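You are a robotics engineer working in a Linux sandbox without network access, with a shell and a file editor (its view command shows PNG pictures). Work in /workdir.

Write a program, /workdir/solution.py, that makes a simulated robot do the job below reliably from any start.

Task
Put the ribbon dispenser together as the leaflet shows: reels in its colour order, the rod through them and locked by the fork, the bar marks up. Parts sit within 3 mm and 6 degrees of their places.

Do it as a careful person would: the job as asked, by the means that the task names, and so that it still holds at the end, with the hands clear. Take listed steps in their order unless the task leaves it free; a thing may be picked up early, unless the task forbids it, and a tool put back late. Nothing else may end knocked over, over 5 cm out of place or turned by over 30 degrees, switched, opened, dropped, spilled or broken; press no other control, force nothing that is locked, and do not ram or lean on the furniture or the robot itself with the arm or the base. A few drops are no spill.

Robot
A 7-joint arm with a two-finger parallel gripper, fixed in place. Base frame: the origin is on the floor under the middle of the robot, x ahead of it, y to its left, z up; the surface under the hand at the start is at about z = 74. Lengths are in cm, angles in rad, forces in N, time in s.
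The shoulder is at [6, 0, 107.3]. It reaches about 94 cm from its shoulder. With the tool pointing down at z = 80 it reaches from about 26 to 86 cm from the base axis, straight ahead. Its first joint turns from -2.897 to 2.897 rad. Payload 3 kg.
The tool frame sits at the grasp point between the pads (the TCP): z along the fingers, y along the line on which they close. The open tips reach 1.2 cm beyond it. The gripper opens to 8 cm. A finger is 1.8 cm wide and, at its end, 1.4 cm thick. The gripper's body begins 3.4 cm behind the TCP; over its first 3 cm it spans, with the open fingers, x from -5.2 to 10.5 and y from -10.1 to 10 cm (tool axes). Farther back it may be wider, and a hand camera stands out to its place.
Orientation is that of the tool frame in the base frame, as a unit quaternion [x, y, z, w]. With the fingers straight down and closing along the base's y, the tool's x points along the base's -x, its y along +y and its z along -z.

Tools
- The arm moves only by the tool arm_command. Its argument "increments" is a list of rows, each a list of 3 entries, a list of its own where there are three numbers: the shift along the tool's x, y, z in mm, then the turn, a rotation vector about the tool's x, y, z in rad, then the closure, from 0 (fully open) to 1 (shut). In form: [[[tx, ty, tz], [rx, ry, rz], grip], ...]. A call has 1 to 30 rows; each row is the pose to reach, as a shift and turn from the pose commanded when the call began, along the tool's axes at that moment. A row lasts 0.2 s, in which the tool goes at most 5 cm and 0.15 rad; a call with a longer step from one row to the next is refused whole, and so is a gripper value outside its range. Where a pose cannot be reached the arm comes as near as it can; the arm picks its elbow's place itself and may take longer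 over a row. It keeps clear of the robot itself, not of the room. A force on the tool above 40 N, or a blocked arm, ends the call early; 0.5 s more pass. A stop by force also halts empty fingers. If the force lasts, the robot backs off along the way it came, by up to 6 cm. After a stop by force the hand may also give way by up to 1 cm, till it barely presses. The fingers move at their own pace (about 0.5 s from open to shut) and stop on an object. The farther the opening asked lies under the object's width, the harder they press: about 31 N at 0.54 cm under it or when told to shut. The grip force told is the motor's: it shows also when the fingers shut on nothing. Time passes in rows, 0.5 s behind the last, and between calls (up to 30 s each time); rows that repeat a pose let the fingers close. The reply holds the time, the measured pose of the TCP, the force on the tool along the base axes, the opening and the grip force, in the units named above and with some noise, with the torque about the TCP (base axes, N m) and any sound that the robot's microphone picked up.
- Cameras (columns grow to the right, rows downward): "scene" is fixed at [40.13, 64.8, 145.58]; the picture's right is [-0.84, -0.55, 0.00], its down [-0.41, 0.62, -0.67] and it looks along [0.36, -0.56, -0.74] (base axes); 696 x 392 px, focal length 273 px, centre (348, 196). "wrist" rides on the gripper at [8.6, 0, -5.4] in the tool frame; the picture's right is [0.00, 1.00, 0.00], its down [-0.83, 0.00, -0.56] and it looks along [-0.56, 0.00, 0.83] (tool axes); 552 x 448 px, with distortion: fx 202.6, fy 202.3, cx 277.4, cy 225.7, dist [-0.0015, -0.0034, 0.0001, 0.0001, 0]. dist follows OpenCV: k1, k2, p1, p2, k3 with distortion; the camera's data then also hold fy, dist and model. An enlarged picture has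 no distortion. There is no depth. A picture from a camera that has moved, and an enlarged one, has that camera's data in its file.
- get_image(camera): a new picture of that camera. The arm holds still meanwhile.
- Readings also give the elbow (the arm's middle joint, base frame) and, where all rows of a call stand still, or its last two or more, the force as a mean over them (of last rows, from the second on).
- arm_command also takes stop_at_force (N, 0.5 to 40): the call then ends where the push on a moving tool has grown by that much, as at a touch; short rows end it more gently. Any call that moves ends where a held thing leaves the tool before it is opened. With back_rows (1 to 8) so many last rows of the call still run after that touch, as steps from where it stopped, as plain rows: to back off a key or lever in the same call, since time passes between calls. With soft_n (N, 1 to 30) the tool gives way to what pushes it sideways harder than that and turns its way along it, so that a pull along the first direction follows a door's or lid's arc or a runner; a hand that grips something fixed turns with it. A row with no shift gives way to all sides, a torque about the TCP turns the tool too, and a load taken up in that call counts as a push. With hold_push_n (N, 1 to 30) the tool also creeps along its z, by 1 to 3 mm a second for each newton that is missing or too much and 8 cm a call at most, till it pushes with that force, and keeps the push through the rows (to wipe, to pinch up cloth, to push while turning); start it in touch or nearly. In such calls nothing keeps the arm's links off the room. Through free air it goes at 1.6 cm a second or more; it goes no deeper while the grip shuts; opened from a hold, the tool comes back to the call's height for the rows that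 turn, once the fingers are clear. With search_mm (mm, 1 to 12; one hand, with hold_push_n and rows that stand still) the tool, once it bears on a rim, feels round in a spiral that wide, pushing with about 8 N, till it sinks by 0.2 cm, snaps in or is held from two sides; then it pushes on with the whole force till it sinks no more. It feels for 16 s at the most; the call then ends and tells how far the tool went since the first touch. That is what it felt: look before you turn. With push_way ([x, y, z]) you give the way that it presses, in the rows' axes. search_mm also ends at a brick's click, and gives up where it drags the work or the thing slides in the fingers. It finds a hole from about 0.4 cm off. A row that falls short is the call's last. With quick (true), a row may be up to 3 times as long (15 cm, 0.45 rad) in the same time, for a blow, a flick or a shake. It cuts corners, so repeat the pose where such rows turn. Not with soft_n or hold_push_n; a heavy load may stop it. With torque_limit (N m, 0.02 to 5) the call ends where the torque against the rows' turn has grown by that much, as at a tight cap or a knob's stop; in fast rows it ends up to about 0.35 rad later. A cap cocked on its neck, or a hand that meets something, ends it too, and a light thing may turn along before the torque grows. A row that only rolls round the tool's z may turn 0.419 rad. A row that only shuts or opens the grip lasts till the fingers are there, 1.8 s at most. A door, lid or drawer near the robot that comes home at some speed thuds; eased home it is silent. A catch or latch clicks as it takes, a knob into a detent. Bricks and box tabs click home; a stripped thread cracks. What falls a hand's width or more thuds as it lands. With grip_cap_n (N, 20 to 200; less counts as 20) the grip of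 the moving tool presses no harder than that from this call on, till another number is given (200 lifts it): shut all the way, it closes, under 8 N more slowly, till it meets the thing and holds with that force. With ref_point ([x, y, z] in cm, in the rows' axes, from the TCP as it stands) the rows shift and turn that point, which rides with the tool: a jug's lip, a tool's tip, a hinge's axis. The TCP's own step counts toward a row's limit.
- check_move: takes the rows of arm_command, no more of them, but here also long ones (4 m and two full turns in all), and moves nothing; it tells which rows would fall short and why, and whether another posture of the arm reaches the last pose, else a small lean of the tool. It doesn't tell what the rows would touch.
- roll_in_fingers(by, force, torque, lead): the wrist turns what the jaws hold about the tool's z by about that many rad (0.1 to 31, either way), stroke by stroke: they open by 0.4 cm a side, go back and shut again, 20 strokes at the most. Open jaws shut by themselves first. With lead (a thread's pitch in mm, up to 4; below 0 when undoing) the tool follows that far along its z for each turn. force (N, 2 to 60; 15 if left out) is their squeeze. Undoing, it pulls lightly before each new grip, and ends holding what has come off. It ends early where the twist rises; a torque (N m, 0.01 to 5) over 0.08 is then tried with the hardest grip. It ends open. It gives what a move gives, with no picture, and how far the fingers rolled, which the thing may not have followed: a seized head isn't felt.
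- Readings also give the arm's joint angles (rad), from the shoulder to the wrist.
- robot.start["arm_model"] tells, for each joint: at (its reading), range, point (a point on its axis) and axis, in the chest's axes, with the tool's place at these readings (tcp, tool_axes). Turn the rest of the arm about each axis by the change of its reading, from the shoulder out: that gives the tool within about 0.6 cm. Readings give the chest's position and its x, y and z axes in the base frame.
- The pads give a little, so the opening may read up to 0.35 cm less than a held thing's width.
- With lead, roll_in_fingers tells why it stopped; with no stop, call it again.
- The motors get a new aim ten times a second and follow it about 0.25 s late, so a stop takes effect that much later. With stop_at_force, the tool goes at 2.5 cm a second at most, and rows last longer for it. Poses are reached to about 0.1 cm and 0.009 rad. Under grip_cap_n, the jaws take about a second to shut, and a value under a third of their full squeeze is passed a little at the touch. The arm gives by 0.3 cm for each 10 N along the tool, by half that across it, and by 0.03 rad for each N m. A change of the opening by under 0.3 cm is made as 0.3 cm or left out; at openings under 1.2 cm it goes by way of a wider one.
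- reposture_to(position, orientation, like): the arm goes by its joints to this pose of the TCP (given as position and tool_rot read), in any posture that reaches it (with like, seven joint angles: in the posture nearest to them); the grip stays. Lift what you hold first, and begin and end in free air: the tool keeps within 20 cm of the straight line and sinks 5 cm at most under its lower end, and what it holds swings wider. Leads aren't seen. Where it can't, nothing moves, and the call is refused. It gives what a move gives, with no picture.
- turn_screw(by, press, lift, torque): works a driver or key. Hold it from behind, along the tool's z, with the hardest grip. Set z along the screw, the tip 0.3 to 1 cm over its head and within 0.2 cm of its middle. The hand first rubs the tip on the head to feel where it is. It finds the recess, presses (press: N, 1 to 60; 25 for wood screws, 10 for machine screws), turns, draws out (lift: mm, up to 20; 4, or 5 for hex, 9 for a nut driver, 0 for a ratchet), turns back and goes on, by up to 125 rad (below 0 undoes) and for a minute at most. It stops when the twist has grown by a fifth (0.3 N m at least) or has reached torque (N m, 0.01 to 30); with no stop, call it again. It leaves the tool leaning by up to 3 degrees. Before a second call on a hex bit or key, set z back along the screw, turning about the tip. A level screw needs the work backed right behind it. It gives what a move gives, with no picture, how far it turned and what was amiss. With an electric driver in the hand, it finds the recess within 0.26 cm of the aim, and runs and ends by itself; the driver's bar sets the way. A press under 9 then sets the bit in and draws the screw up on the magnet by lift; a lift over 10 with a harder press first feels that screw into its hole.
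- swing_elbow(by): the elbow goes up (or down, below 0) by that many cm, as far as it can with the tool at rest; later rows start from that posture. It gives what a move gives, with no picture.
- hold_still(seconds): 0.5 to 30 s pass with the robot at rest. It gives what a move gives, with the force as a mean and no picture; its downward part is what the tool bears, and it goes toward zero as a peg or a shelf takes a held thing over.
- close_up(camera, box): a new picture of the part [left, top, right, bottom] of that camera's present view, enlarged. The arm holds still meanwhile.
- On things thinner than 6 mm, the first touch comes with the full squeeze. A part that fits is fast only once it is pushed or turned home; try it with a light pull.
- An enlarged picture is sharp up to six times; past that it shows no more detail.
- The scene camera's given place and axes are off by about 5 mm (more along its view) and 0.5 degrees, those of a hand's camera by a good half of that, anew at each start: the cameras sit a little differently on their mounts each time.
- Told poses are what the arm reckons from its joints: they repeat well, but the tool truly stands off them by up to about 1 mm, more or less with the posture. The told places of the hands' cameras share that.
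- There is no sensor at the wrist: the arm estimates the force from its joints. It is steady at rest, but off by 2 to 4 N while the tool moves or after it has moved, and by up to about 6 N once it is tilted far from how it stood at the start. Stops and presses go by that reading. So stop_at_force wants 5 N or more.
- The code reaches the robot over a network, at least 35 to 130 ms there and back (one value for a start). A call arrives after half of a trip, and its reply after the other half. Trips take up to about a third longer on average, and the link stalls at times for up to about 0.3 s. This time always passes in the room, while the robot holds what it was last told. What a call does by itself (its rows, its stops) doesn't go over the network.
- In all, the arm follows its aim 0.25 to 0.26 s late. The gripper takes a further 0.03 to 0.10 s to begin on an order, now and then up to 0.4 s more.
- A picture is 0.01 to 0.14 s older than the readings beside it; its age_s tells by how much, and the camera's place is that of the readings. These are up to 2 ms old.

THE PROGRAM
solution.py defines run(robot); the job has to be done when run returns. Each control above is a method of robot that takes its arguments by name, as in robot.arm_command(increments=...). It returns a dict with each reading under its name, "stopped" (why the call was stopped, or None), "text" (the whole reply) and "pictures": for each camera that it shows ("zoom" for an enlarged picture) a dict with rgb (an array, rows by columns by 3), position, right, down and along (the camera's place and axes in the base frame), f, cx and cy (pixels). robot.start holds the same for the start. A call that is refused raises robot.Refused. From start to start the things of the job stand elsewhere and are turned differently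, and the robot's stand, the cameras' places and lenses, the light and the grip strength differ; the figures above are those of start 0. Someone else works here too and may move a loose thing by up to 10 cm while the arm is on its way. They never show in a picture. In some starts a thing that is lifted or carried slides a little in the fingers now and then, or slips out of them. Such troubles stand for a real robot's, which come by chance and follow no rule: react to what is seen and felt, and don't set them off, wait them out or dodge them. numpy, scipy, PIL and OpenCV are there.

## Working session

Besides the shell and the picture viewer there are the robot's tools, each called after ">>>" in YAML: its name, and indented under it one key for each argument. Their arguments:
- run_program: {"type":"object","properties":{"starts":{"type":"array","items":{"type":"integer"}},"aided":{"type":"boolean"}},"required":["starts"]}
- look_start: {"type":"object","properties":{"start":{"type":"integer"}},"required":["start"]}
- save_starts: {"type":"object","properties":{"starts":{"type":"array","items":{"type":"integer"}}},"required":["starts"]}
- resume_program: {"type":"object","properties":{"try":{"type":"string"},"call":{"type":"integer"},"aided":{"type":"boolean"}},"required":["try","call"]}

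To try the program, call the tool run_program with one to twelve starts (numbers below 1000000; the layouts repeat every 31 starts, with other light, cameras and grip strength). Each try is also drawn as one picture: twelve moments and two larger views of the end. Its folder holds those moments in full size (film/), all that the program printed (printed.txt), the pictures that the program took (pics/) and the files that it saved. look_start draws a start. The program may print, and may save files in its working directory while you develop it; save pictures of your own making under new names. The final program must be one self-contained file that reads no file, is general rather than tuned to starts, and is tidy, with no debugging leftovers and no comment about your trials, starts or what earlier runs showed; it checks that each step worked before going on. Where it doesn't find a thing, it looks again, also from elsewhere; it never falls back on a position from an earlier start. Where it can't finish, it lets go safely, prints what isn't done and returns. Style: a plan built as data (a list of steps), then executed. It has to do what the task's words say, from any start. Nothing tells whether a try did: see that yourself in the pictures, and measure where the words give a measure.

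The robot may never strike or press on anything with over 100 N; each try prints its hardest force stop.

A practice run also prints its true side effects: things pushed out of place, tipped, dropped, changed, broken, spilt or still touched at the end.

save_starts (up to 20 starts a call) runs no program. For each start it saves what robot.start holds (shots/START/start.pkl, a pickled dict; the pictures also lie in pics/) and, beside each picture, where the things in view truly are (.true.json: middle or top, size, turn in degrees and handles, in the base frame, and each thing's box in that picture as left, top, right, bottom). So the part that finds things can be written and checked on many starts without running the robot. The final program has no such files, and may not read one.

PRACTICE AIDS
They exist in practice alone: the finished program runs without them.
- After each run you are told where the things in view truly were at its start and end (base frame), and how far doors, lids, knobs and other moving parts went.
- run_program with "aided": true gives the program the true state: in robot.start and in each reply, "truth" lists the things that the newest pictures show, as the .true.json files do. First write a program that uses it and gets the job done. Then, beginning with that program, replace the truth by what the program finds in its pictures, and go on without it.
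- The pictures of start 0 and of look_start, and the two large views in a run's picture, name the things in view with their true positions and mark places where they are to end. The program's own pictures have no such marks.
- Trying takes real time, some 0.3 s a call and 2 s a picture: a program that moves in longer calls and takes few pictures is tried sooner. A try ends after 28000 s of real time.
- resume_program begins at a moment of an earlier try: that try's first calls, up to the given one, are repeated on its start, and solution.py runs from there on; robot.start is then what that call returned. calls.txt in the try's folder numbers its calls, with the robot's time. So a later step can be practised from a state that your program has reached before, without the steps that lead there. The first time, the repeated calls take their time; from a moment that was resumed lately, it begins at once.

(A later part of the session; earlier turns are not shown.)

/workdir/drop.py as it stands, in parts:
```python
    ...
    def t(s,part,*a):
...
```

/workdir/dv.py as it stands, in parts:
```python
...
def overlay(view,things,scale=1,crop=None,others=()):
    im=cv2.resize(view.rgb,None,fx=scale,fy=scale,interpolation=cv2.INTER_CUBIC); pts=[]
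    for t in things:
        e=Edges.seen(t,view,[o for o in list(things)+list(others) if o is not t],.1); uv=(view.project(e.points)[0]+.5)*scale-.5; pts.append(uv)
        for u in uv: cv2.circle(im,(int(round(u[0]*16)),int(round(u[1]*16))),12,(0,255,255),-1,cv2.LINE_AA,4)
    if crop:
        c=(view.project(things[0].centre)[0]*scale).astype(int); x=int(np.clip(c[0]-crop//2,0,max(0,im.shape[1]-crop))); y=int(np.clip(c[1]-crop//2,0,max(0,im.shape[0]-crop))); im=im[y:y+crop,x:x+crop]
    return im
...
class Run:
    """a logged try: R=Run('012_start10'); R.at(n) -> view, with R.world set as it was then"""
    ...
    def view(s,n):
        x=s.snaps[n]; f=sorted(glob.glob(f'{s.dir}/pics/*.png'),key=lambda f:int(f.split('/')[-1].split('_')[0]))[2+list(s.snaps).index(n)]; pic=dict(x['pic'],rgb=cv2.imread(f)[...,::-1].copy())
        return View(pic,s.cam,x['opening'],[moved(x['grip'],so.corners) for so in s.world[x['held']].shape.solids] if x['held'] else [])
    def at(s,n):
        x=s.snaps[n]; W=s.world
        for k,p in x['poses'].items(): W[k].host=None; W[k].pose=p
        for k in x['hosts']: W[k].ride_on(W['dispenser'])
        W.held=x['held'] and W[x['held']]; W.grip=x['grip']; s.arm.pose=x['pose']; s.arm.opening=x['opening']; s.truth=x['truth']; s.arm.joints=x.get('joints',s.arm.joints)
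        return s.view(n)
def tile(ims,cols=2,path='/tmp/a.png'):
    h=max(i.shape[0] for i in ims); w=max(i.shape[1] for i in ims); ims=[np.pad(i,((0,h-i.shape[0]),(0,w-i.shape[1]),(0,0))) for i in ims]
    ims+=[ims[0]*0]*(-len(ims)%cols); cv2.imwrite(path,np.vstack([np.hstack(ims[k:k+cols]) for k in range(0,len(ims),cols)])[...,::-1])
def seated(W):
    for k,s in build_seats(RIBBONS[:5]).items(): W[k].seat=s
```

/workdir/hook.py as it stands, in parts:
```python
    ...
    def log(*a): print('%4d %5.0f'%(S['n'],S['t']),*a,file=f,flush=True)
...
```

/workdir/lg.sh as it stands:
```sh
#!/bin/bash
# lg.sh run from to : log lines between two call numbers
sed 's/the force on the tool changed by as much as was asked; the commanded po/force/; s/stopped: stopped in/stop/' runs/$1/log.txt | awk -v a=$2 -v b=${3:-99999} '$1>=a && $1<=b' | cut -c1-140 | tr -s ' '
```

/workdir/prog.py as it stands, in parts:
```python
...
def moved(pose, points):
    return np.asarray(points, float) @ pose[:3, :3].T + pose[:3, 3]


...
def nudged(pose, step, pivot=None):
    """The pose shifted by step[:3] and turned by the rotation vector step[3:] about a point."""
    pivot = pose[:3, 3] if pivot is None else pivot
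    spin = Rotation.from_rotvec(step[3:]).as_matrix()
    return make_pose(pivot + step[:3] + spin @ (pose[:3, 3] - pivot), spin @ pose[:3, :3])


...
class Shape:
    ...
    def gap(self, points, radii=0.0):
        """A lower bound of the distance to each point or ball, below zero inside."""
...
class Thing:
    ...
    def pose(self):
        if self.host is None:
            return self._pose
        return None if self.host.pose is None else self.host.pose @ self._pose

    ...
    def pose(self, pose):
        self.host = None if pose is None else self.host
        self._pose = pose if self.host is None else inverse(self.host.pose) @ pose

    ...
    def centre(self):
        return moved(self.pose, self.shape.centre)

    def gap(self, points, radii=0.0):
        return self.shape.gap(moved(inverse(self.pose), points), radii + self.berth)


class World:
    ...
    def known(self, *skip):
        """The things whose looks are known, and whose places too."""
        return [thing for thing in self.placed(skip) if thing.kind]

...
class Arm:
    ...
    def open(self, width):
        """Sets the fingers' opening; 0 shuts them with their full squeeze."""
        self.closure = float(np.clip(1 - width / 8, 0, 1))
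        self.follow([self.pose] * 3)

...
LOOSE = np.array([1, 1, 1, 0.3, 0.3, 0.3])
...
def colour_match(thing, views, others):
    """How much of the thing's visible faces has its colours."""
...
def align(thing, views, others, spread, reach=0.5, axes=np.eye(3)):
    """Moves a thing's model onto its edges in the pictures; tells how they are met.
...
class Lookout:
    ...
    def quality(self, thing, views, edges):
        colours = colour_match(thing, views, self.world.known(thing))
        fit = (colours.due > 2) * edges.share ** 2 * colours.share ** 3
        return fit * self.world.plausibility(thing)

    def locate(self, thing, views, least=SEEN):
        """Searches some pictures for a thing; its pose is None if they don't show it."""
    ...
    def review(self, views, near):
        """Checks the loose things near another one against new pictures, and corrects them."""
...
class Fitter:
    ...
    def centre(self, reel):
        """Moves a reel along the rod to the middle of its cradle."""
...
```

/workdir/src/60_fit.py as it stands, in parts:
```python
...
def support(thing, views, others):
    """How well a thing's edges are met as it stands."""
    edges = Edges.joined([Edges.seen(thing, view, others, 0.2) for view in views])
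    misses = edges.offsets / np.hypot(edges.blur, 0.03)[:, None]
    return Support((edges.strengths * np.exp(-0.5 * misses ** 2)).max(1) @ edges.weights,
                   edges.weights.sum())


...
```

View /tmp/a.png

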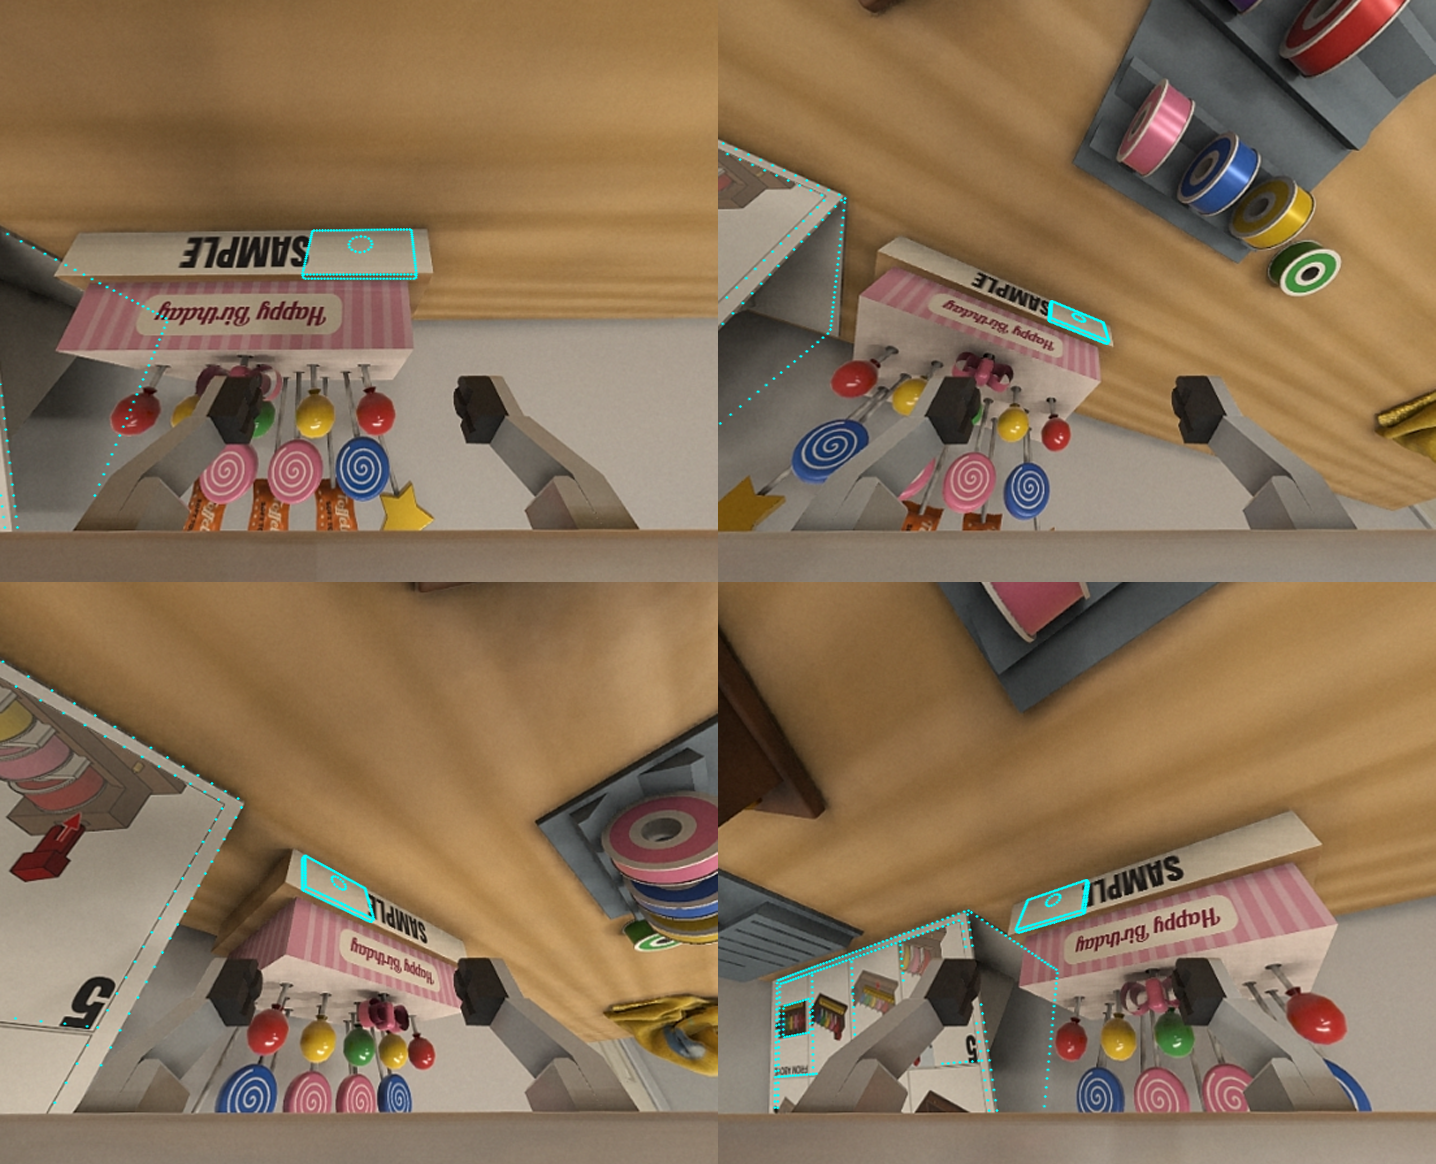

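```bash
cd /workdir && cat src/60_fit.py | sed -n '/^class Search/,$p'; cat > /tmp/t1.py <<'EOF'
import sys; sys.path.insert(0,'/workdir')
from dv import *
ims=[]
R=Run('020_start1'); W=R.world; seated(W); print([n for n in R.snaps if 214<n<266])
for n in (216,218,246,248,256,258):
    if n in R.snaps: v=R.at(n); ims.append(overlay(v,[W['divider 4']],1.0) if W['divider 4'].pose is not None else v.rgb)
R.at(266); T=W['divider 4']; print('clutter gap',W['clutter'].gap(moved(T.pose,T.shape.probes)).min())
R=Run('020_start3'); W=R.world
for n in (150,152): v=R.at(n); ims.append(overlay(v,[W['divider 3']],1.0))
for n in (190,206):
    R.at(n); T=W['divider 4']; print('clutter gap',W['clutter'].gap(moved(T.pose,T.shape.probes)).min())
tile(ims,3)
EOF
python3 /tmp/t1.py
```

```text
class Search:
    """Finds poses at which a thing would give the colours that some pictures show."""

    def __init__(self, thing, views, world):
        self.kind, self.views, self.world = thing.kind, views, world
        self.random = np.random.default_rng(0)
        points, normals, colours, area = thing.shape.skin
        self.points, self.normals, self.area = points[::2], normals[::2], 2 * area
        self.colours, self.layers = np.unique(colours[::2], return_inverse=True)
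        skip = [thing, *(other for other in world.known() if other.host is thing)]
        self.explained, self.depths = zip(*(account_for(view, world, skip) for view in views))

    def evidence(self, colour):
        """For each picture, how much each pixel speaks for the thing having this colour there."""
        return [np.minimum(AGREEMENT[colour][view.labels], ~explained)
                for view, explained in zip(self.views, self.explained)]

    def spots(self, count=3):
        """The likeliest places on the table, by the thing's telling colour."""
        axis = np.arange(-100.0, 101.0)
        grid = np.dstack([*np.meshgrid(axis, axis), np.full((201, 201), self.world.table_top + 2)])
        shows = sum(view.at(evidence.clip(0) ** 3, view.project(grid)[0], 0) for view, evidence
                    in zip(self.views, self.evidence(COLOURS.index(self.kind.tell))))
        size = 4.0 if self.kind.level else 1.2
        allowed = self.world.on_table(grid, -1) & (np.hypot(grid[..., 0], grid[..., 1]) < 96)
        heat = ndimage.gaussian_filter(shows * allowed, size)
        peaks = (heat == ndimage.maximum_filter(heat, int(2 * size + 3))) & (heat > 0.03)
        return grid[peaks][np.argsort(-heat[peaks])[:count]]

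    def guesses(self, spot, rest, count=1200):
        """Poses in which the thing could rest in one way near a spot."""
        kind, random = self.kind, self.random
        poses = np.tile(rest, (count, 1, 1))
        yaws = Rotation.from_euler("z", random.uniform(0, 2 * np.pi, (count, 1)))
        poses[:, :3, :3] = yaws.as_matrix() @ poses[:, :3, :3]
        places = spot + random.normal(size=(count, 3)) * (2.0 if kind.level else 0.8)
        poses[:, :2, 3] = (places - poses[:, :3, :3] @ kind.anchor)[:, :2]
        poses[:, 2, 3] += self.world.table_top
        if not kind.level:
            poses[:, 2, 3] += random.choice((0, 0, 0, 0.6, 0.6, 1.4, 2, 3.2, 5.4), count)
        return poses

    def best(self, guesses):
        """The best score and its pose, bred from the best of some guesses."""
        kind, guesses = self.kind, np.array(guesses)
        rotations = guesses[:, :3, :3]
        anchors = guesses[:, :3, 3] + rotations @ kind.anchor
        tilting = 0.0 if kind.level else 1.0
        spread = np.r_[1, 1, tilting, np.array([tilting, tilting, 1]) / kind.shape.radius]
        coarse, fine = (self._maps(blur, anchors.mean(0)) for blur in (0.5, 0.12))
        brood = 1
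        for maps, kept, size in [(coarse, 40, 0.7), (coarse, 30, 0.5), (coarse, 20, 0.4),
                                 (fine, 12, 0.3), (fine, 8, 0.2), (fine, 4, 0.12), (fine, 2, 0.07),
                                 (fine, 1, 0.0)]:
            scores = self._scores(rotations, anchors - rotations @ kind.anchor, maps).reshape(-1, brood)
            winners = (scores.argmax(1) + brood * np.arange(len(scores)))[np.argsort(-scores.max(1))]
            brood = 25
            parents = np.repeat(winners[:kept], brood)
            steps = self.random.normal(size=(len(parents), 6)) * spread * size
            steps[::brood] = 0
            rotations = Rotation.from_rotvec(steps[:, 3:]).as_matrix() @ rotations[parents]
            anchors = anchors[parents] + steps[:, :3]
            corners = (kind.shape.corners - kind.anchor) @ rotations.transpose(0, 2, 1)
            anchors[:, 2] += tilting * (self.world.depth(corners + anchors[:, None]).max(1) - 0.25).clip(0)
        return scores.max(), make_pose(anchors[0] - rotations[0] @ kind.anchor, rotations[0])

    def _maps(self, blur, place):
        widths = [blur * view.f / np.linalg.norm(view.eye[:3, 3] - place) for view in self.views]
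        return [np.array([cv2.GaussianBlur(layer, (0, 0), width) for layer in layers])
                for width, *layers in zip(widths, *map(self.evidence, self.colours))]

    def _scores(self, rotations, positions, maps):
        scores = np.zeros(len(positions))
        points = np.float32(self.points @ rotations.transpose(0, 2, 1) + positions[:, None])
        for view, layers, nearest in zip(self.views, maps, self.depths):
            toward = np.einsum("nij,ni->nj", rotations, unit(view.eye[:3, 3] - positions))
            pixels, depths = view.project(points)
            column, row = np.moveaxis(np.int32(pixels + 0.5), -1, 0)
            inside = (column >= 0) & (row >= 0) & (column < view.size[0]) & (row < view.size[1])
            row, column = row * inside, column * inside
            shown = (toward @ self.normals.T).clip(0) * inside * (depths < nearest[row, column] + 0.5)
            scores += np.sum(shown * layers[self.layers, row, column], 1)
        return scores * self.area


@dataclass
class Edges:
    """Points of a model's edges, each with the edges in the picture that lie across from it."""
    points: np.ndarray      # in the base frame
    ways: np.ndarray        # the direction in which a shift of the point shows
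    offsets: np.ndarray     # how far that way the picture's edges lie, in cm
    strengths: np.ndarray
    blur: np.ndarray        # how exactly they can be told, in cm
    weights: np.ndarray
    swells: np.ndarray      # how far that way the point goes if what isn't crisp looks thicker

    @classmethod
    def seen(cls, thing, view, others, reach):
        points, tangents, first, second, lengths, crisp = thing.shape.outline
        rays = unit(eye_of(view, thing.pose) - points)
        one, two, bend = (np.sum(a * b, 1) for a, b in ((first, rays), (second, rays), (first, second)))
        keep = np.where((bend > 0.85) & (bend < 0.9999), one * two < 0, np.maximum(one, two) > 0.12)
        points, tangents = moved(thing.pose, points), tangents @ thing.pose[:3, :3].T
        keep[keep] = in_sight(points[keep], view, [thing, *others])
        points, tangents, crisp = points[keep], tangents[keep], crisp[keep]
        outward = (first + second)[keep] @ thing.pose[:3, :3].T
        pixels, depths = view.project(points)
        along = unit(view.project(points + 0.01 * tangents)[0] - pixels)
        across = along[:, ::-1] * (-1, 1)
        slant = -np.sum(across * (pixels - view.middle), 1, keepdims=True) / view.f
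        ways = np.c_[across, slant] @ view.eye[:3, :3].T
        scale = view.f / depths * np.linalg.norm(ways, axis=1)
        sideways = np.linalg.norm(np.cross(tangents, unit(points - view.eye[:3, 3])), axis=1)
        places, strengths = cls._crossings(view, pixels, along, across, reach * scale + 2)
        return cls(points, unit(ways), places / scale[:, None], strengths,
                   np.hypot(0.7 / scale, 0.015), lengths[keep] * sideways * (0.25 + 0.75 * crisp),
                   (1 - crisp) * np.sign(np.sum(ways * outward, 1)))

    @staticmethod
    def _crossings(view, pixels, along, across, reach):
        """The five strongest steps in colour along a short line through each pixel."""
        if len(pixels) == 0:
            return np.zeros((0, 5)), np.zeros((0, 5))
        widest = min(int(reach.max()) + 5, 70)
        places = np.arange(-widest, widest + 1.0)
        lines = pixels[:, None] + places[:, None] * across[:, None]
        profile = sum(cv2.remap(view.tones, np.float32(lines + side * along[:, None]), None,
                                cv2.INTER_LINEAR, borderMode=cv2.BORDER_REPLICATE)
                      for side in (-3, -1.5, 0, 1.5, 3)) / 5
        slope = np.linalg.norm(profile[:, 2:] - profile[:, :-2], axis=2)
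        left, middle, right = slope[:, :-2], slope[:, 1:-1], slope[:, 2:]
        places = places[2:-2] + 0.5 * (left - right) / np.minimum(left - 2 * middle + right, -1e-6)
        peaks = (middle > left) & (middle >= right) & (np.abs(places) < reach[:, None])
        peaks &= view.at(view.open_pixels, lines[:, 2:-2], False)
        strengths = peaks * middle ** 2 / (middle ** 2 + 0.035 ** 2)
        best = np.argsort(-strengths, axis=1)[:, :5]
        return np.take_along_axis(places * peaks, best, 1), np.take_along_axis(strengths, best, 1)

    @classmethod
    def joined(cls, parts):
        return cls(*(np.concatenate(column) for column in zip(*(vars(p).values() for p in parts))))

    def slopes(self, pivot):
        """How the points' offsets change with a shift of the thing, and a turn about a pivot."""
        return np.c_[self.ways, np.cross(self.points - pivot, self.ways)]

    def settle(self, slopes, steps, prior, expected, widths):
        """Improves some trial steps side by side; gives the best, and how its edges are met."""
        for width in widths:
            blur = np.hypot(self.blur, width)
            misses = self.offsets - (steps @ slopes.T)[..., None]
            pulls = self.strengths * np.exp(-0.5 * (misses / blur[:, None]) ** 2)
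            met = pulls.sum(2)
            aims = np.sum(pulls * self.offsets, 2) / np.maximum(met, 1e-9)
            trust = met / (met + 0.15) * self.weights / blur ** 2
            normal = (trust[..., None] * slopes).transpose(0, 2, 1) @ slopes + prior
            steps = np.linalg.solve(normal, ((trust * aims) @ slopes + prior @ expected)[..., None])
            steps = steps[..., 0]
        worth = pulls.max(2) @ self.weights
        strain = np.sum((steps - expected) @ prior * (steps - expected), 1)
        best = np.argmax(worth - 0.5 * strain)
        return steps[best], Support(worth[best], self.weights.sum())


def align(thing, views, others, spread, reach=0.5, axes=np.eye(3)):
    """Moves a thing's model onto its edges in the pictures; tells how they are met.

    Its pose is taken to be off by about spread, a shift and a turn along these axes."""
    frame, spread = block_diag(axes, axes, 1), np.r_[spread, 0.05]
    prior = frame @ np.diag(spread ** -2.0) @ frame.T
    start = thing.pose @ shift(*thing.shape.centre)
    scatter = np.minimum(spread, np.repeat([1, 1 / thing.shape.radius, 0], (3, 3, 1)) * reach / 2)
    steps = np.r_[np.zeros((1, 7)), np.random.default_rng(0).normal(size=(40, 7)) * scatter @ frame.T]
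    for far, widths in [(1, (0.3, 0.2, 0.12, 0.08, 0.05, 0)), (1 / 2, (0.06, 0.03, 0, 0)),
                        (1 / 3, (0, 0, 0))]:
        edges = Edges.joined([Edges.seen(thing, view, others, far * reach) for view in views])
        expected = np.r_[step_between(thing.pose @ shift(*thing.shape.centre), start), 0]
        step, met = edges.settle(np.c_[edges.slopes(thing.centre), edges.swells], steps, prior,
                                 expected, np.multiply(widths, reach))
        thing.pose, steps = nudged(thing.pose, step[:6], thing.centre), np.zeros((1, 7))
    return met


def support(thing, views, others):
    """How well a thing's edges are met as it stands."""
    edges = Edges.joined([Edges.seen(thing, view, others, 0.2) for view in views])
    misses = edges.offsets / np.hypot(edges.blur, 0.03)[:, None]
    return Support((edges.strengths * np.exp(-0.5 * misses ** 2)).max(1) @ edges.weights,
                   edges.weights.sum())


def calibrate(camera, thing, views):
    """Finds how the camera sits on its mount, from pictures of a level thing from all sides.

    The thing is fitted to each picture alone, and then to all at once with the camera free."""
    start, centre, apparent = thing.pose, shift(*thing.shape.centre), []
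    for view in views:
        for reach in (2.4, 1.2, 0.6):
            align(thing, [view], [], (1, 1, 0.5, 0.006, 0.006, 0.03), reach)
        apparent.append(step_between(start @ centre, thing.pose @ centre))
        thing.pose = start
    prior = np.diag(np.r_[3, 3, 0.02, 1e-4, 1e-4, 0.3, 0.1, 0.1, 0.1, 0.002, 0.002, 0.002] ** -2.0)
    for reach in (None, 0.5, 0.3, 0.15, 0.1):
        parts = [Edges.seen(thing, view, [], reach or 0.1) for view in views]
        edges = Edges.joined(parts)
        own = [-part.slopes(view.eye[:3, 3]) @ np.kron(np.eye(2), view.eye[:3, :3])
               for part, view in zip(parts, views)]
        slopes = np.c_[edges.slopes(thing.centre), np.vstack(own)]
        expected = np.r_[step_between(thing.pose, start), -step_between(SAME, camera.error)]
        if reach:
            step, _ = edges.settle(slopes, np.zeros((1, 12)), prior, expected,
                                   reach * np.array([0.3, 0.2, 0.15, 0.1, 0.05, 0, 0]))
        else:
            shown = np.concatenate([part.slopes(thing.centre) @ step
                                    for part, step in zip(parts, apparent)])
            step = np.linalg.solve(slopes.T @ slopes + prior / 100, slopes.T @ shown)
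        thing.pose = nudged(thing.pose, step[:6], thing.centre)
        camera.error = camera.error @ nudged(SAME, step[6:])
    return min(support(thing, [view], []).share for view in views)


[216, 218, 220, 222, 224, 227, 229, 232, 234, 236, 240, 243, 246, 248, 251, 257, 259, 261, 264]
clutter gap -0.02068513165636432
clutter gap 0.029476662521886965
clutter gap -0.2230496262632613
```

View /tmp/a.png

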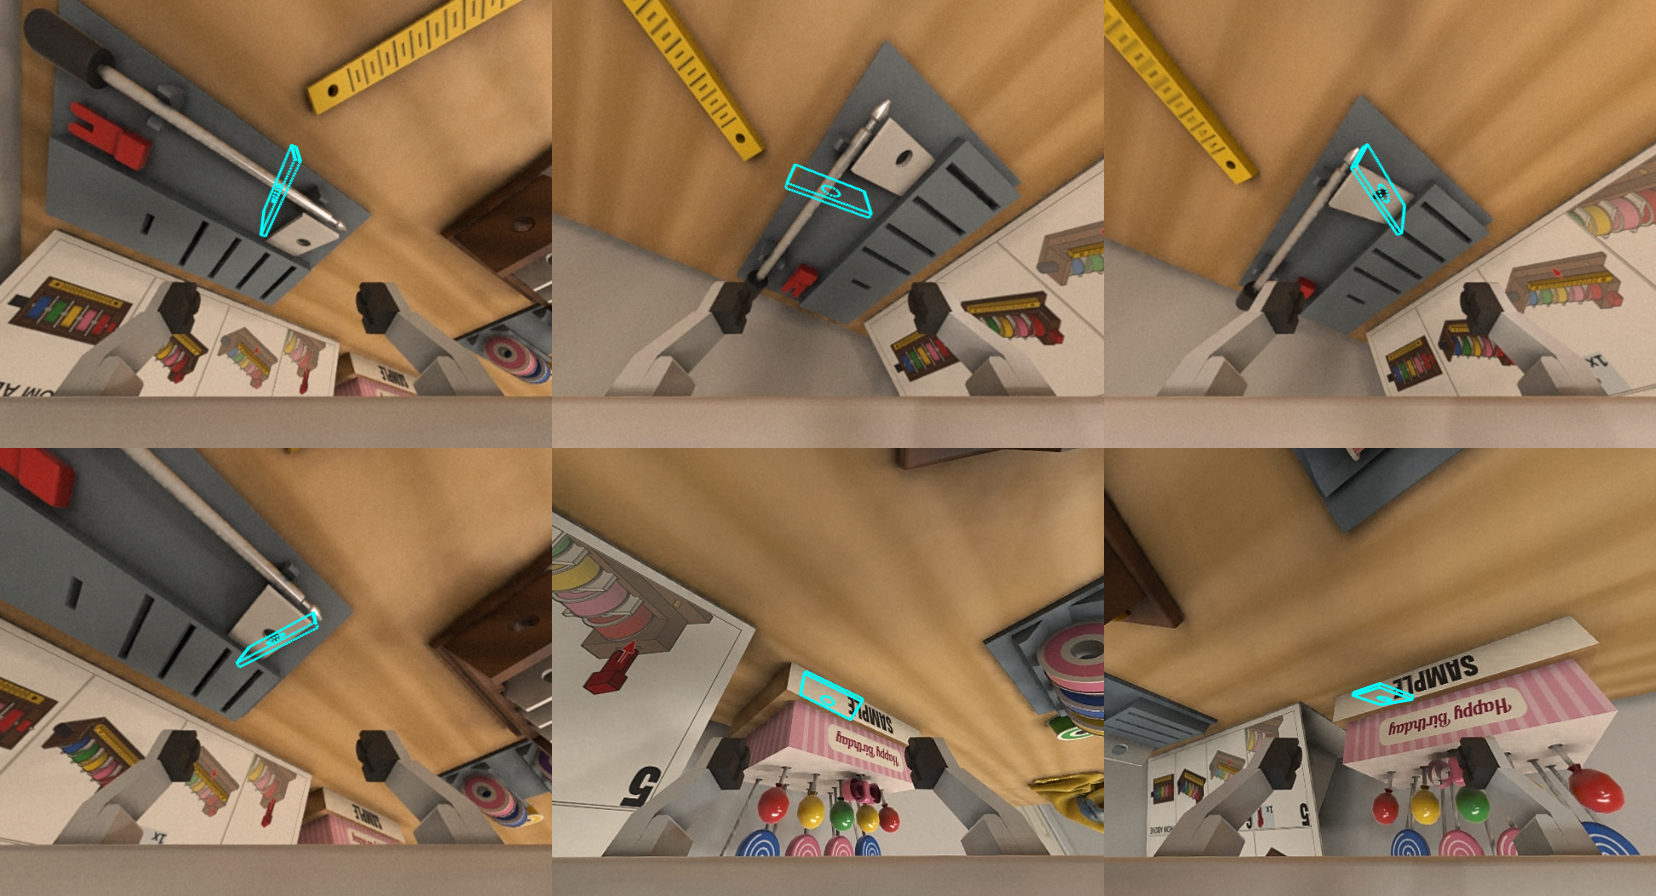

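```bash
cd /workdir && sed -n '1,/^class Search/p' src/60_fit.py; cat > t6.py <<'EOF'
"""benchmark: locate dropped parts in the close views of logged tries. t6.py runprefix [filter] [k/n]"""
import sys,re; sys.path.insert(0,'/workdir')
from dv import *
def cases(prefix):
    for d in sorted(glob.glob(f'/workdir/runs/{prefix}*')):
        run=d.split('/')[-1]; lost=None; n=0
        for line in open(d+'/log.txt'):
            if m:=re.search(r'DROPPED (.*?) \[|the (.*?) has slipped',line): lost=m[1] or m[2]; n=0
            elif lost and (m:=re.search(r'(not located|find) '+lost+r' .*\[(\d+), (\d+)\]$',line.rstrip())):
                n+=1
                if n<=3: yield run,lost,int(m[2]),int(m[3]),m[1]
                if m[1]=='find' and 'err[' in line and np.linalg.norm([float(x) for x in line.split('err[')[1].split(']')[0].split()])<.3: lost=None
def true_of(R,T):
    name={'divi':'divider'}.get(T.name[:4],'n reel' if 'reel' in T.name else T.name)
    c=[t for t in R.truth if name in t['name'] and all(np.linalg.norm(o.centre-t['centre'])>1.2 for o in R.world.known(T) if not o.kind.level)]
    return min(c,key=lambda t:np.linalg.norm(T.centre-t['centre'])) if c else None
def load(run,name,a,b,cache={}):
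    if run not in cache: cache.clear(); cache[run]=Run(run); seated(cache[run].world)
    R=cache[run]; R.at(b); T=R.world[name]; T.not_at=[]; return R,T,[R.view(a),R.view(b)]
if __name__=='__main__':
    cs=[c for c in cases(sys.argv[1]) if len(sys.argv)<3 or re.search(sys.argv[2],' '.join(map(str,c)))]
    if len(sys.argv)>3: k,n=map(int,sys.argv[3].split('/')); cs=cs[k*len(cs)//n:(k+1)*len(cs)//n]
    good=0
    for run,name,a,b,was in cs:
        R,T,views=load(run,name,a,b); t=true_of(R,T); far=t and np.linalg.norm(T.centre-t['centre']); t0=time.time()
        R.look.review(views,T); ok=R.look.locate(T,views)
        e=np.linalg.norm(T.centre-t['centre']) if ok and t else -1
        if ok and 0<=e<.3 or not ok and (not t or far>16): good+=1
        else: print(run,name,a,b,was[:3],'| true',t and (np.round(t['centre'],1),t['tilt'],'%.0f cm off'%far),'|',ok and (T.centre.round(1),'err %.2f q %.2f'%(e,R.look.quality(T,views,support(T,views,R.world.known(T))))),'%.0fs'%(time.time()-t0),flush=True)
    print(good,'of',len(cs))
EOF
(OMP_NUM_THREADS=1 python3 t6.py 020 . 0/2 > /tmp/b0.txt 2>&1 & OMP_NUM_THREADS=1 python3 t6.py 020 . 1/2 > /tmp/b1.txt 2>&1; wait); cat /tmp/b0.txt /tmp/b1.txt | sed 's/array//g; s/np.float64//g'
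```

```text
# ---------------------------------------------------------------------------------- fitting

def agreement_table():
    """How much each colour seen (column) speaks for each colour expected (row)."""
    index = COLOURS.index
    table = np.full((len(COLOURS), len(COLOURS) + 2), -0.5, np.float32)
    table[:, UNKNOWN], table[index("slate")], table[index("ink")] = -0.1, 0.0, 1.0
    table[:, index("wood")], table[:, UNSEEN] = -1.0, 0.0
    np.fill_diagonal(table, 1.0)
    for expected, seen, worth in [("walnut", "black", 0.3), ("slate", "black", 0.3),
                                  ("slate", "grey", 0.5), ("pale", "grey", 0.6),
                                  ("black", "grey", 0.5), ("ink", "pale", -2.0),
                                  ("walnut", "pale", -0.2), ("walnut", "grey", -0.1)]:
        table[index(expected), index(seen)] = worth
    return table


AGREEMENT = agreement_table()
LEVEL = np.array([3, 3, 0.004, 1e-4, 1e-4, 0.3])   # how far a pose may be off: cm, then rad
LOOSE = np.array([1, 1, 1, 0.3, 0.3, 0.3])
IN_HAND = np.array([0.4, 0.08, 0.4, 0.02, 0.15, 0.02])   # along the tool's axes


@dataclass
class Support:
    """How much of what should show of a thing does show: lengths of edge, or areas."""
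    met: float
    due: float

    @property
    def share(self):
        return self.met / max(self.due, 1e-6)


def eye_of(view, pose):
    return moved(inverse(pose), view.eye[:3, 3])


def in_sight(points, view, things):
    """Which points are in the picture and hidden by none of the things."""
    sight = view.at(view.open_pixels, view.project(points)[0], False)
    for thing in things:
        if sight.any():
            local = moved(inverse(thing.pose), points[sight])
            sight[sight] = ~thing.shape.hides(local, eye_of(view, thing.pose))
    return sight


def colour_match(thing, views, others):
    """How much of the thing's visible faces has its colours."""
    points, normals, colours, area = thing.shape.skin
    good = bad = 0.0
    for view in views:
        facing = np.sum(unit(eye_of(view, thing.pose) - points) * normals, 1).clip(0) * area
        placed = moved(thing.pose, points)
        facing *= in_sight(placed, view, [thing, *others])
        pixels = view.project(placed)[0]
        worth = np.max([AGREEMENT[colours, view.at(view.labels, pixels + slip, UNSEEN)]
                        for slip in ((0, 0), (1, 0), (-1, 0), (0, 1), (0, -1))], axis=0)
        good, bad = good + facing @ (worth > 0), bad + facing @ np.clip(-2 * worth, 0, 1)
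    return Support(good, good + bad)


def marks_match(bar, views, others):
    """Up to 1 if the bar's marks show where its pose has them; down to -1 if that face is blank."""
    line = moved(bar.pose, np.linspace((-5.6, 0, 0.7), (5.6, 0, 0.7), 160))
    verdicts = [0.1 * bar.pose[2, 2]]
    for view in views:
        pixels, depths = view.project(line)
        shown = in_sight(line, view, [bar, *others]) & (view.f / depths > 7)
        if shown.sum() > 40 and unit(eye_of(view, bar.pose))[2] > 0.3:
            tone = view.at(view.rgb[..., :2].mean(2), pixels[shown], 0)
            ripple = np.median(np.abs(tone - ndimage.gaussian_filter1d(tone, 4))) / tone.mean()
            verdicts.append(np.clip(np.log2(ripple / 0.025 + 1e-6), -1, 1))
    return np.mean(verdicts)


def account_for(view, world, skip=()):
    """The pixels whose colours the room and the known things explain, and those things' depths."""
    whitish = AGREEMENT[COLOURS.index("pale")][view.labels] > 0
    explained = whitish & ~world.on_table(view.ground(world.table_top), 0.3)
    nearest = np.full(explained.shape, np.inf)
    for thing in world.placed(skip):
        if thing.shape.colours:
            depths = view.depths(thing)
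            cover = cv2.dilate(np.uint8(depths < np.inf), np.ones((3, 3), np.uint8)) > 0
            explained |= cover & (AGREEMENT[thing.shape.colours] >= 0.5).any(0)[view.labels]
            nearest = np.minimum(nearest, depths) if thing.kind else nearest
    return explained, nearest


class Search:
020_start0 blue reel 407 409 not | true (([82.3, 34.6, 76.5]), 79, '13 cm off') | False 1s
020_start1 divider 4 216 218 not | true (([73.3, -7.3, 76.3]), 90, '6 cm off') | False 3s
020_start1 divider 4 246 248 fin | true (([73.3, -7.3, 76.3]), 90, '1 cm off') | (([73.1, -7.5, 75.8]), 'err 0.59 q 0.22') 3s
44 of 47
020_start5 rod 450 452 fin | true (([67.1, 40.6, 76.4]), 153, '3 cm off') | (([67.6, 40.4, 74.8]), 'err 1.70 q 0.29') 2s
020_start5 rod 458 460 fin | true (([67.1, 40.6, 76.4]), 153, '2 cm off') | (([67.4, 40.7, 75.6]), 'err 0.81 q 0.44') 2s
020_start5 rod 488 490 not | true (([37.7, 43.9, 81.6]), 142, '4 cm off') | False 2s
020_start6 rod 711 713 fin | true (([ 70.2, -13.6,  75.3]), 86, '3 cm off') | (([ 70.2, -14. ,  74.8]), 'err 0.59 q 0.27') 2s
020_start6 rod 719 721 fin | true (([ 70.2, -13.6,  75.3]), 86, '1 cm off') | (([ 70.3, -14. ,  74.8]), 'err 0.61 q 0.23') 2s
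020_start6 rod 727 729 fin | true (([ 70.2, -13.6,  75.3]), 86, '1 cm off') | (([ 70.3, -14. ,  74.8]), 'err 0.60 q 0.25') 2s
020_start6 bar 882 884 fin | true (([ 51. , -18.3,  74.9]), 90, '0 cm off') | (([ 52.1, -18.5,  74.9]), 'err 1.13 q 0.36') 1s
40 of 47
```

```bash
cd /workdir && ./lg.sh 020_start5 440 560 | grep -v "stock\|INSTALL" | head -40; echo ...; ./lg.sh 020_start5 560 2000 | grep "find\|take\|set down\|insert\|!!\|_slide" | uniq -f2 -c | tail -42 | cut -c1-120 | grep -v "not to be" | head -24; cat > /tmp/t1.py <<'EOF'
import sys; sys.path.insert(0,'/workdir')
from t6 import *
ims=[]
for c in [('020_start5','rod',450,452),('020_start5','rod',488,490),('020_start6','rod',711,713)]:
    R,T,views=load(*c); p=T.pose; R.look.locate(T,views)
    if T.pose is None: T.pose=p
    ims+=[overlay(v,[T],1.0) for v in views]
tile(ims[::2]+ims[1::2],3)
EOF
python3 /tmp/t1.py
```

```text
 441 807 confirm [66.87 32.25 76.7 ] err[-0.03 -0.05 -0.1 ] q0.60(e0.79)
 445 815 took 0.76
 447 818 DROPPED rod [73.65 35.22 82.15]
 447 818 !! install dropped
 452 825 find rod [67.61 40.37 74.8 ] err[ 0.51 -0.23 -1.6 ] q0.46(e0.69)/1 [450, 452]
 452 825 take w0.86 c0.4 2/0 r0.17
 455 833 !! confirm the rod is no longer where it was
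 460 840 find rod [67.36 40.71 75.64] err[ 0.26 0.11 -0.76] q0.28(e0.63)/2 [458, 460]
 460 840 take w0.86 c0.0 0/-0 r0.17
 463 845 confirm [67.3 40.77 75.72] err[ 0.2 0.17 -0.68] q0.20(e0.52)
 467 854 took 0.76
 467 854 insert -0/0 r0.47
 469 857 grip [-0.01 0.02 -0.14] [-0. -0.3 -0.1] q0.22(e0.60) [ 0.06 0.04 -0.56]
 469 857 disp [42.03 50.7 73.95] yaw -122.10 q0.34(e0.59)
 471 862 grip [-0.13 0.02 -0.03] [-0. -0.4 -0.1] q0.35(e0.68) [ 0.11 0.14 -0.72]
 473 865 stop row 7: forces [27.04, 26.82, 78.3] [-0.5, 0.6, -2.5]
 476 869 stop row 7: forces [27.07, 26.87, 78.35] [0.3, 0.7, -1.5]
 479 873 stop row 8: forces [27.22, 26.95, 78.27] [0.1, -0.5, 0.0]
 483 885 stop row 11: force [35.28, 39.79, 78.33] [0.8, 0.6, -1.5]
 490 894 not located rod q0.06(e0.44)/3 in [488, 490]
 502 914 not located rod q0.06(e0.40)/2 in [500, 502]
 508 922 not located rod q0.01(e0.37)/1 in [504, 506, 508]
 514 930 not located rod q0.00(e0.79)/2 in [510, 512, 514]
 526 949 not located rod q0.01(e0.49)/3 in [524, 526]
 532 957 not located rod q0.00(e0.48)/1 in [528, 530, 532]
 532 957 !! find the rod is not to be found
 542 973 not located rod q0.08(e0.41)/2 in [540, 542]
 559 1004 find rod [39.93 44.26 78.19] err[ 2.23 0.36 -3.41] q0.11(e0.46)/3 [557, 559]
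 559 1004 misses [ 6.42 1.6 17.89] [6.42 1.59 0.22]
 559 1004 take w0.86 c0.0 -15/0 r0.57
...
      1  563 1014 !! confirm the rod is no longer where it was
      1 1232 2064 find divider 1 [44.87 55.36 77.29] err[ 0.07 -0.04 -0.11] q0.00(e0.83)/1 [1230, 1232]
      1 1236 2068 find divider 2 [43.12 52.4 77.28] err[ 0.12 -0.1 -0.12] q1.06(e0.82)/1 [1234, 1236]
      1 1240 2073 find divider 3 [41.34 49.51 77.22] err[ 0.14 0.01 -0.18] q0.99(e0.81)/1 [1238, 1240]
      1 1244 2078 find divider 4 [39.51 46.63 77.27] err[ 0.11 -0.07 -0.13] q0.82(e0.74)/1 [1242, 1244]
      1 1248 2083 find red reel [45.79 56.84 77.95] err[ 0.09 -0.06 -0.05] q0.80(e0.75)/1 [1246, 1248]
      1 1252 2088 find pink reel [43.99 53.91 78. ] err[ 0.09 -0.09 -0. ] q0.70(e0.65)/1 [1250, 1252]
      1 1256 2092 find yellow reel [42.19 50.99 77.97] err[ 0.09 -0.11 -0.13] q0.57(e0.60)/1 [1254, 1256]
      1 1260 2097 find green reel [40.43 48.08 77.96] err[ 0.03 -0.02 -0.14] q0.53(e0.59)/1 [1258, 1260]
      1 1264 2102 find blue reel [38.66 45.27 77.9 ] err[ 0.06 -0.03 -0.1 ] q0.49(e0.59)/1 [1262, 1264]
      1 1822 2987 find rod [37.85 44.44 80.48] err[ 0.05 0.64 -1.02] q0.34(e0.68)/2 [1820, 1822]
      1 1822 2987 take w0.86 c0.0 -29/0 r0.92
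      1 1826 2998 !! confirm the rod is no longer where it was
      1 1832 3009 find rod [37.89 44. 81.26] err[ 0.09 0.2 -0.24] q0.16(e0.55)/2 [1830, 1832]
      1 1832 3009 take w0.86 c0.0 -33/0 r0.57
      1 1841 3026 insert 0/-0 r0.47
      1 1868 3080 find rod [40.46 48.28 77.97] err[ 0.06 -0.02 0.07] q0.36(e0.73)/5 [1866, 1868]
      1 1880 3108 find rod [41.88 50.54 77.96] err[ 0.08 -0.06 -0.04] q0.28(e0.72)/3 [1878, 1880]
      1 1884 3114 find fork [78.1 27.76 75.11] err[ 0.1 -0.04 -0.09] q0.80(e0.73)/1 [1882, 1884]
      1 1884 3114 take w2.40 c1.1 8/1 r0.20
      1 1891 3128 set down 10/-0 r0.30 [50.45 7.82 75.58]
      1 1903 3148 find fork [49.36 7.88 74.58] err[-0.04 -0.02 -0.02] q0.43(e0.67)/1 [1900, 1903]
      1 1903 3148 take w2.40 c0.5 0/0 r0.28
      1 1911 3165 set down 0/0 r0.28 [47.91 8.67 75.43]
```

View /tmp/a.png

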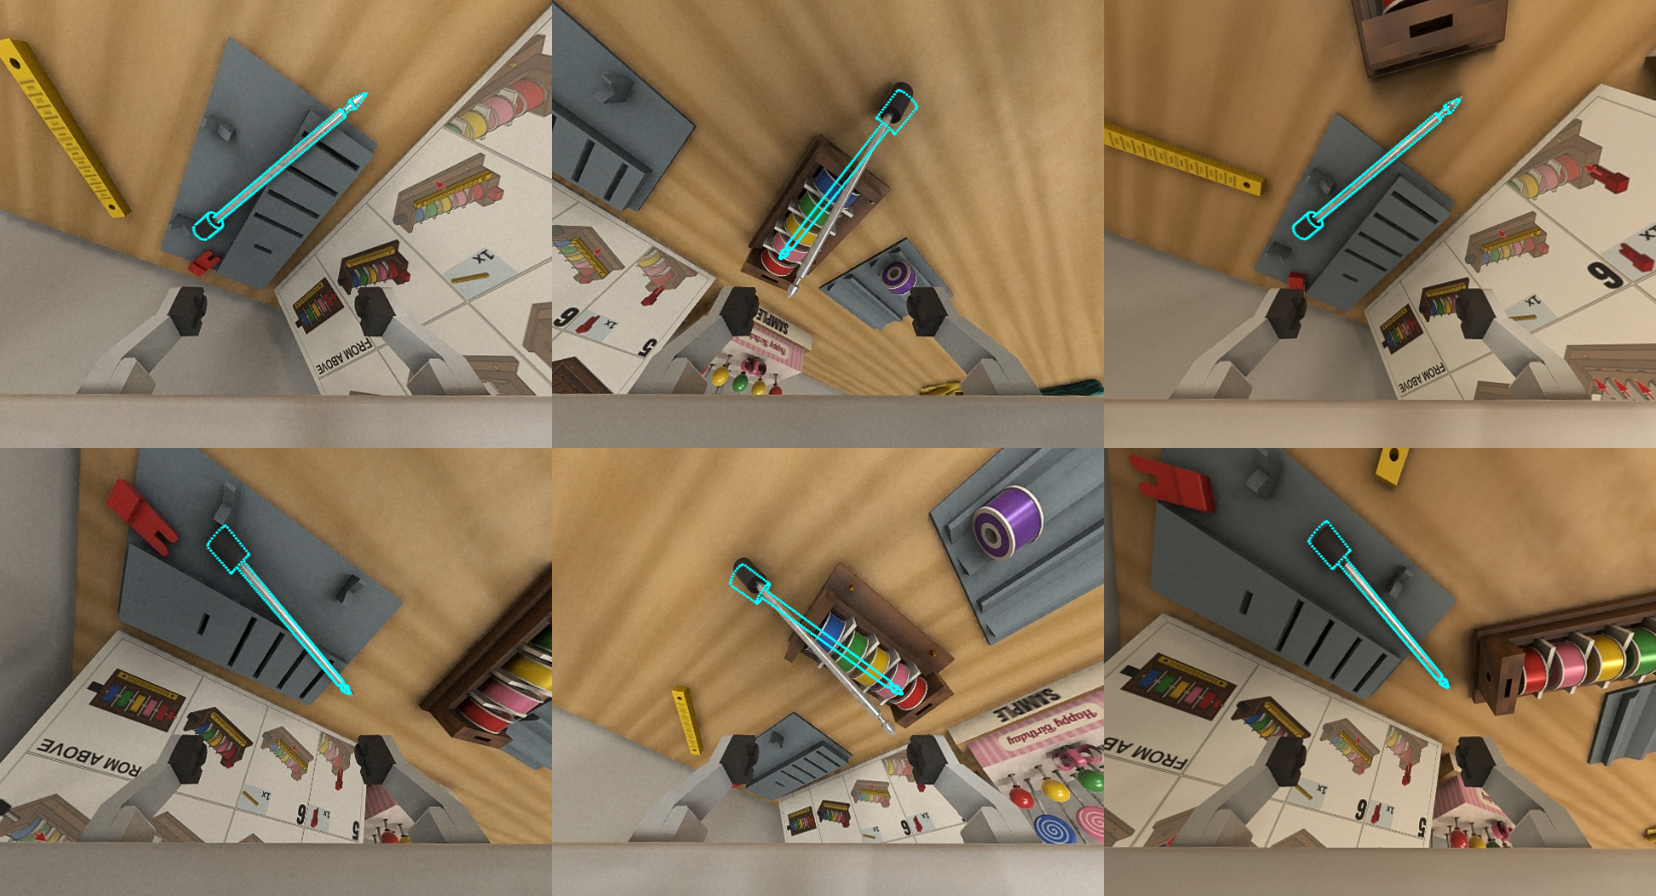

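```bash
cd /workdir && cat > /tmp/t1.py <<'EOF'
import sys; sys.path.insert(0,'/workdir')
from t6 import *
for c in [('020_start5','rod',450,452),('020_start6','rod',711,713),('020_start1','divider 4',246,248),('020_start6','bar',882,884)]:
    R,T,views=load(*c); t=true_of(R,T); R.look.locate(T,views); p=T.pose; O=R.world.known(T)
    print(c,t['centre'],'found',T.centre,T.pose[:3,0],'q %.2f'%R.look.quality(T,views,support(T,views,O)))
    rng=np.random.default_rng(0); res=[]
    for k in range(25):
        T.pose=nudged(p,np.r_[np.array(t['centre'])-moved(p,T.shape.centre),rng.normal(size=3)*.5/T.shape.radius],moved(p,T.shape.centre))
        e=align(T,views,O,LOOSE*.5,.6); e=align(T,views,O,LOOSE*.5,.4); res.append((e.met-.3*e.due,R.look.quality(T,views,e),T.centre,T.pose[:3,0],colour_match(T,views,O).share))
    T.pose=p; e=support(T,views,O); print('   merit now %.1f'%(e.met-.3*e.due), 'col %.2f'%colour_match(T,views,O).share)
    for r in sorted(res,key=lambda r:-r[0])[:2]: print('   %.1f q%.2f'%r[:2],r[2],r[3],'%.2f'%r[4])
EOF
python3 /tmp/t1.py; grep -h -A4 "insert" runs/01[69]_*/log.txt | grep -B0 "grip" | wc -l; for f in runs/01[69]_*/log.txt; do awk '/INSTALL/{p=$4} p=="rod" && / grip /{print $(NF-4),$(NF-3)}' $f | grep -o "q[0-9.]*"; done | tr '\n' ' '
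```

```text
('020_start5', 'rod', 450, 452) [67.1, 40.6, 76.4] found [67.225 40.734 75.688] [ 0.444 -0.896 -0.   ] q 0.41
   merit now 11.2 col 1.00
   16.3 q0.52 [67.112 40.726 76.18 ] [ 0.453 -0.89  -0.047] 1.00
   16.3 q0.51 [67.113 40.728 76.17 ] [ 0.453 -0.891 -0.046] 0.99
('020_start6', 'rod', 711, 713) [70.2, -13.6, 75.3] found [ 70.237 -13.971  74.839] [-0.29  -0.956  0.038] q 0.26
   merit now 12.6 col 0.97
   16.6 q0.50 [ 70.286 -13.586  75.136] [-0.292 -0.955  0.055] 0.99
   16.5 q0.50 [ 70.282 -13.585  75.143] [-0.293 -0.955  0.055] 0.99
('020_start1', 'divider 4', 246, 248) [73.3, -7.3, 76.3] found [72.887 -7.285 74.969] [-0.025  0.032  0.999] q 0.14
   merit now 4.7 col 0.95
   17.0 q0.35 [73.134 -7.356 76.313] [0.412 0.012 0.911] 0.99
   17.0 q0.35 [73.135 -7.355 76.308] [0.411 0.015 0.911] 0.99
('020_start6', 'bar', 882, 884) [51.0, -18.3, 74.9] found [ 52.114 -18.495  74.891] [ 0.986 -0.165  0.   ] q 0.36
   merit now 37.0 col 0.96
   48.2 q0.54 [ 50.951 -18.332  74.853] [ 0.986 -0.167 -0.002] 1.00
   48.2 q0.54 [ 50.951 -18.331  74.854] [ 0.986 -0.167 -0.002] 1.00
1137
q0.57 q0.22 q0.30 q0.62 q0.57 q0.44 q0.21 q0.19 q0.35 q0.59 q0.55 q0.43 q0.47 q0.27 q0.56 q0.56 q0.18 q0.62 q0.43 q0.27 q0.12 q0.45 q0.13 q0.66 q0.41 q0.34 q0.67 q0.76 q0.50 q0.32 q0.35 q0.26 q0.46 q0.68 q0.64 q0.23 q0.44 q0.72 q0.54 q0.34 q0.50 q0.28 q0.49 
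```

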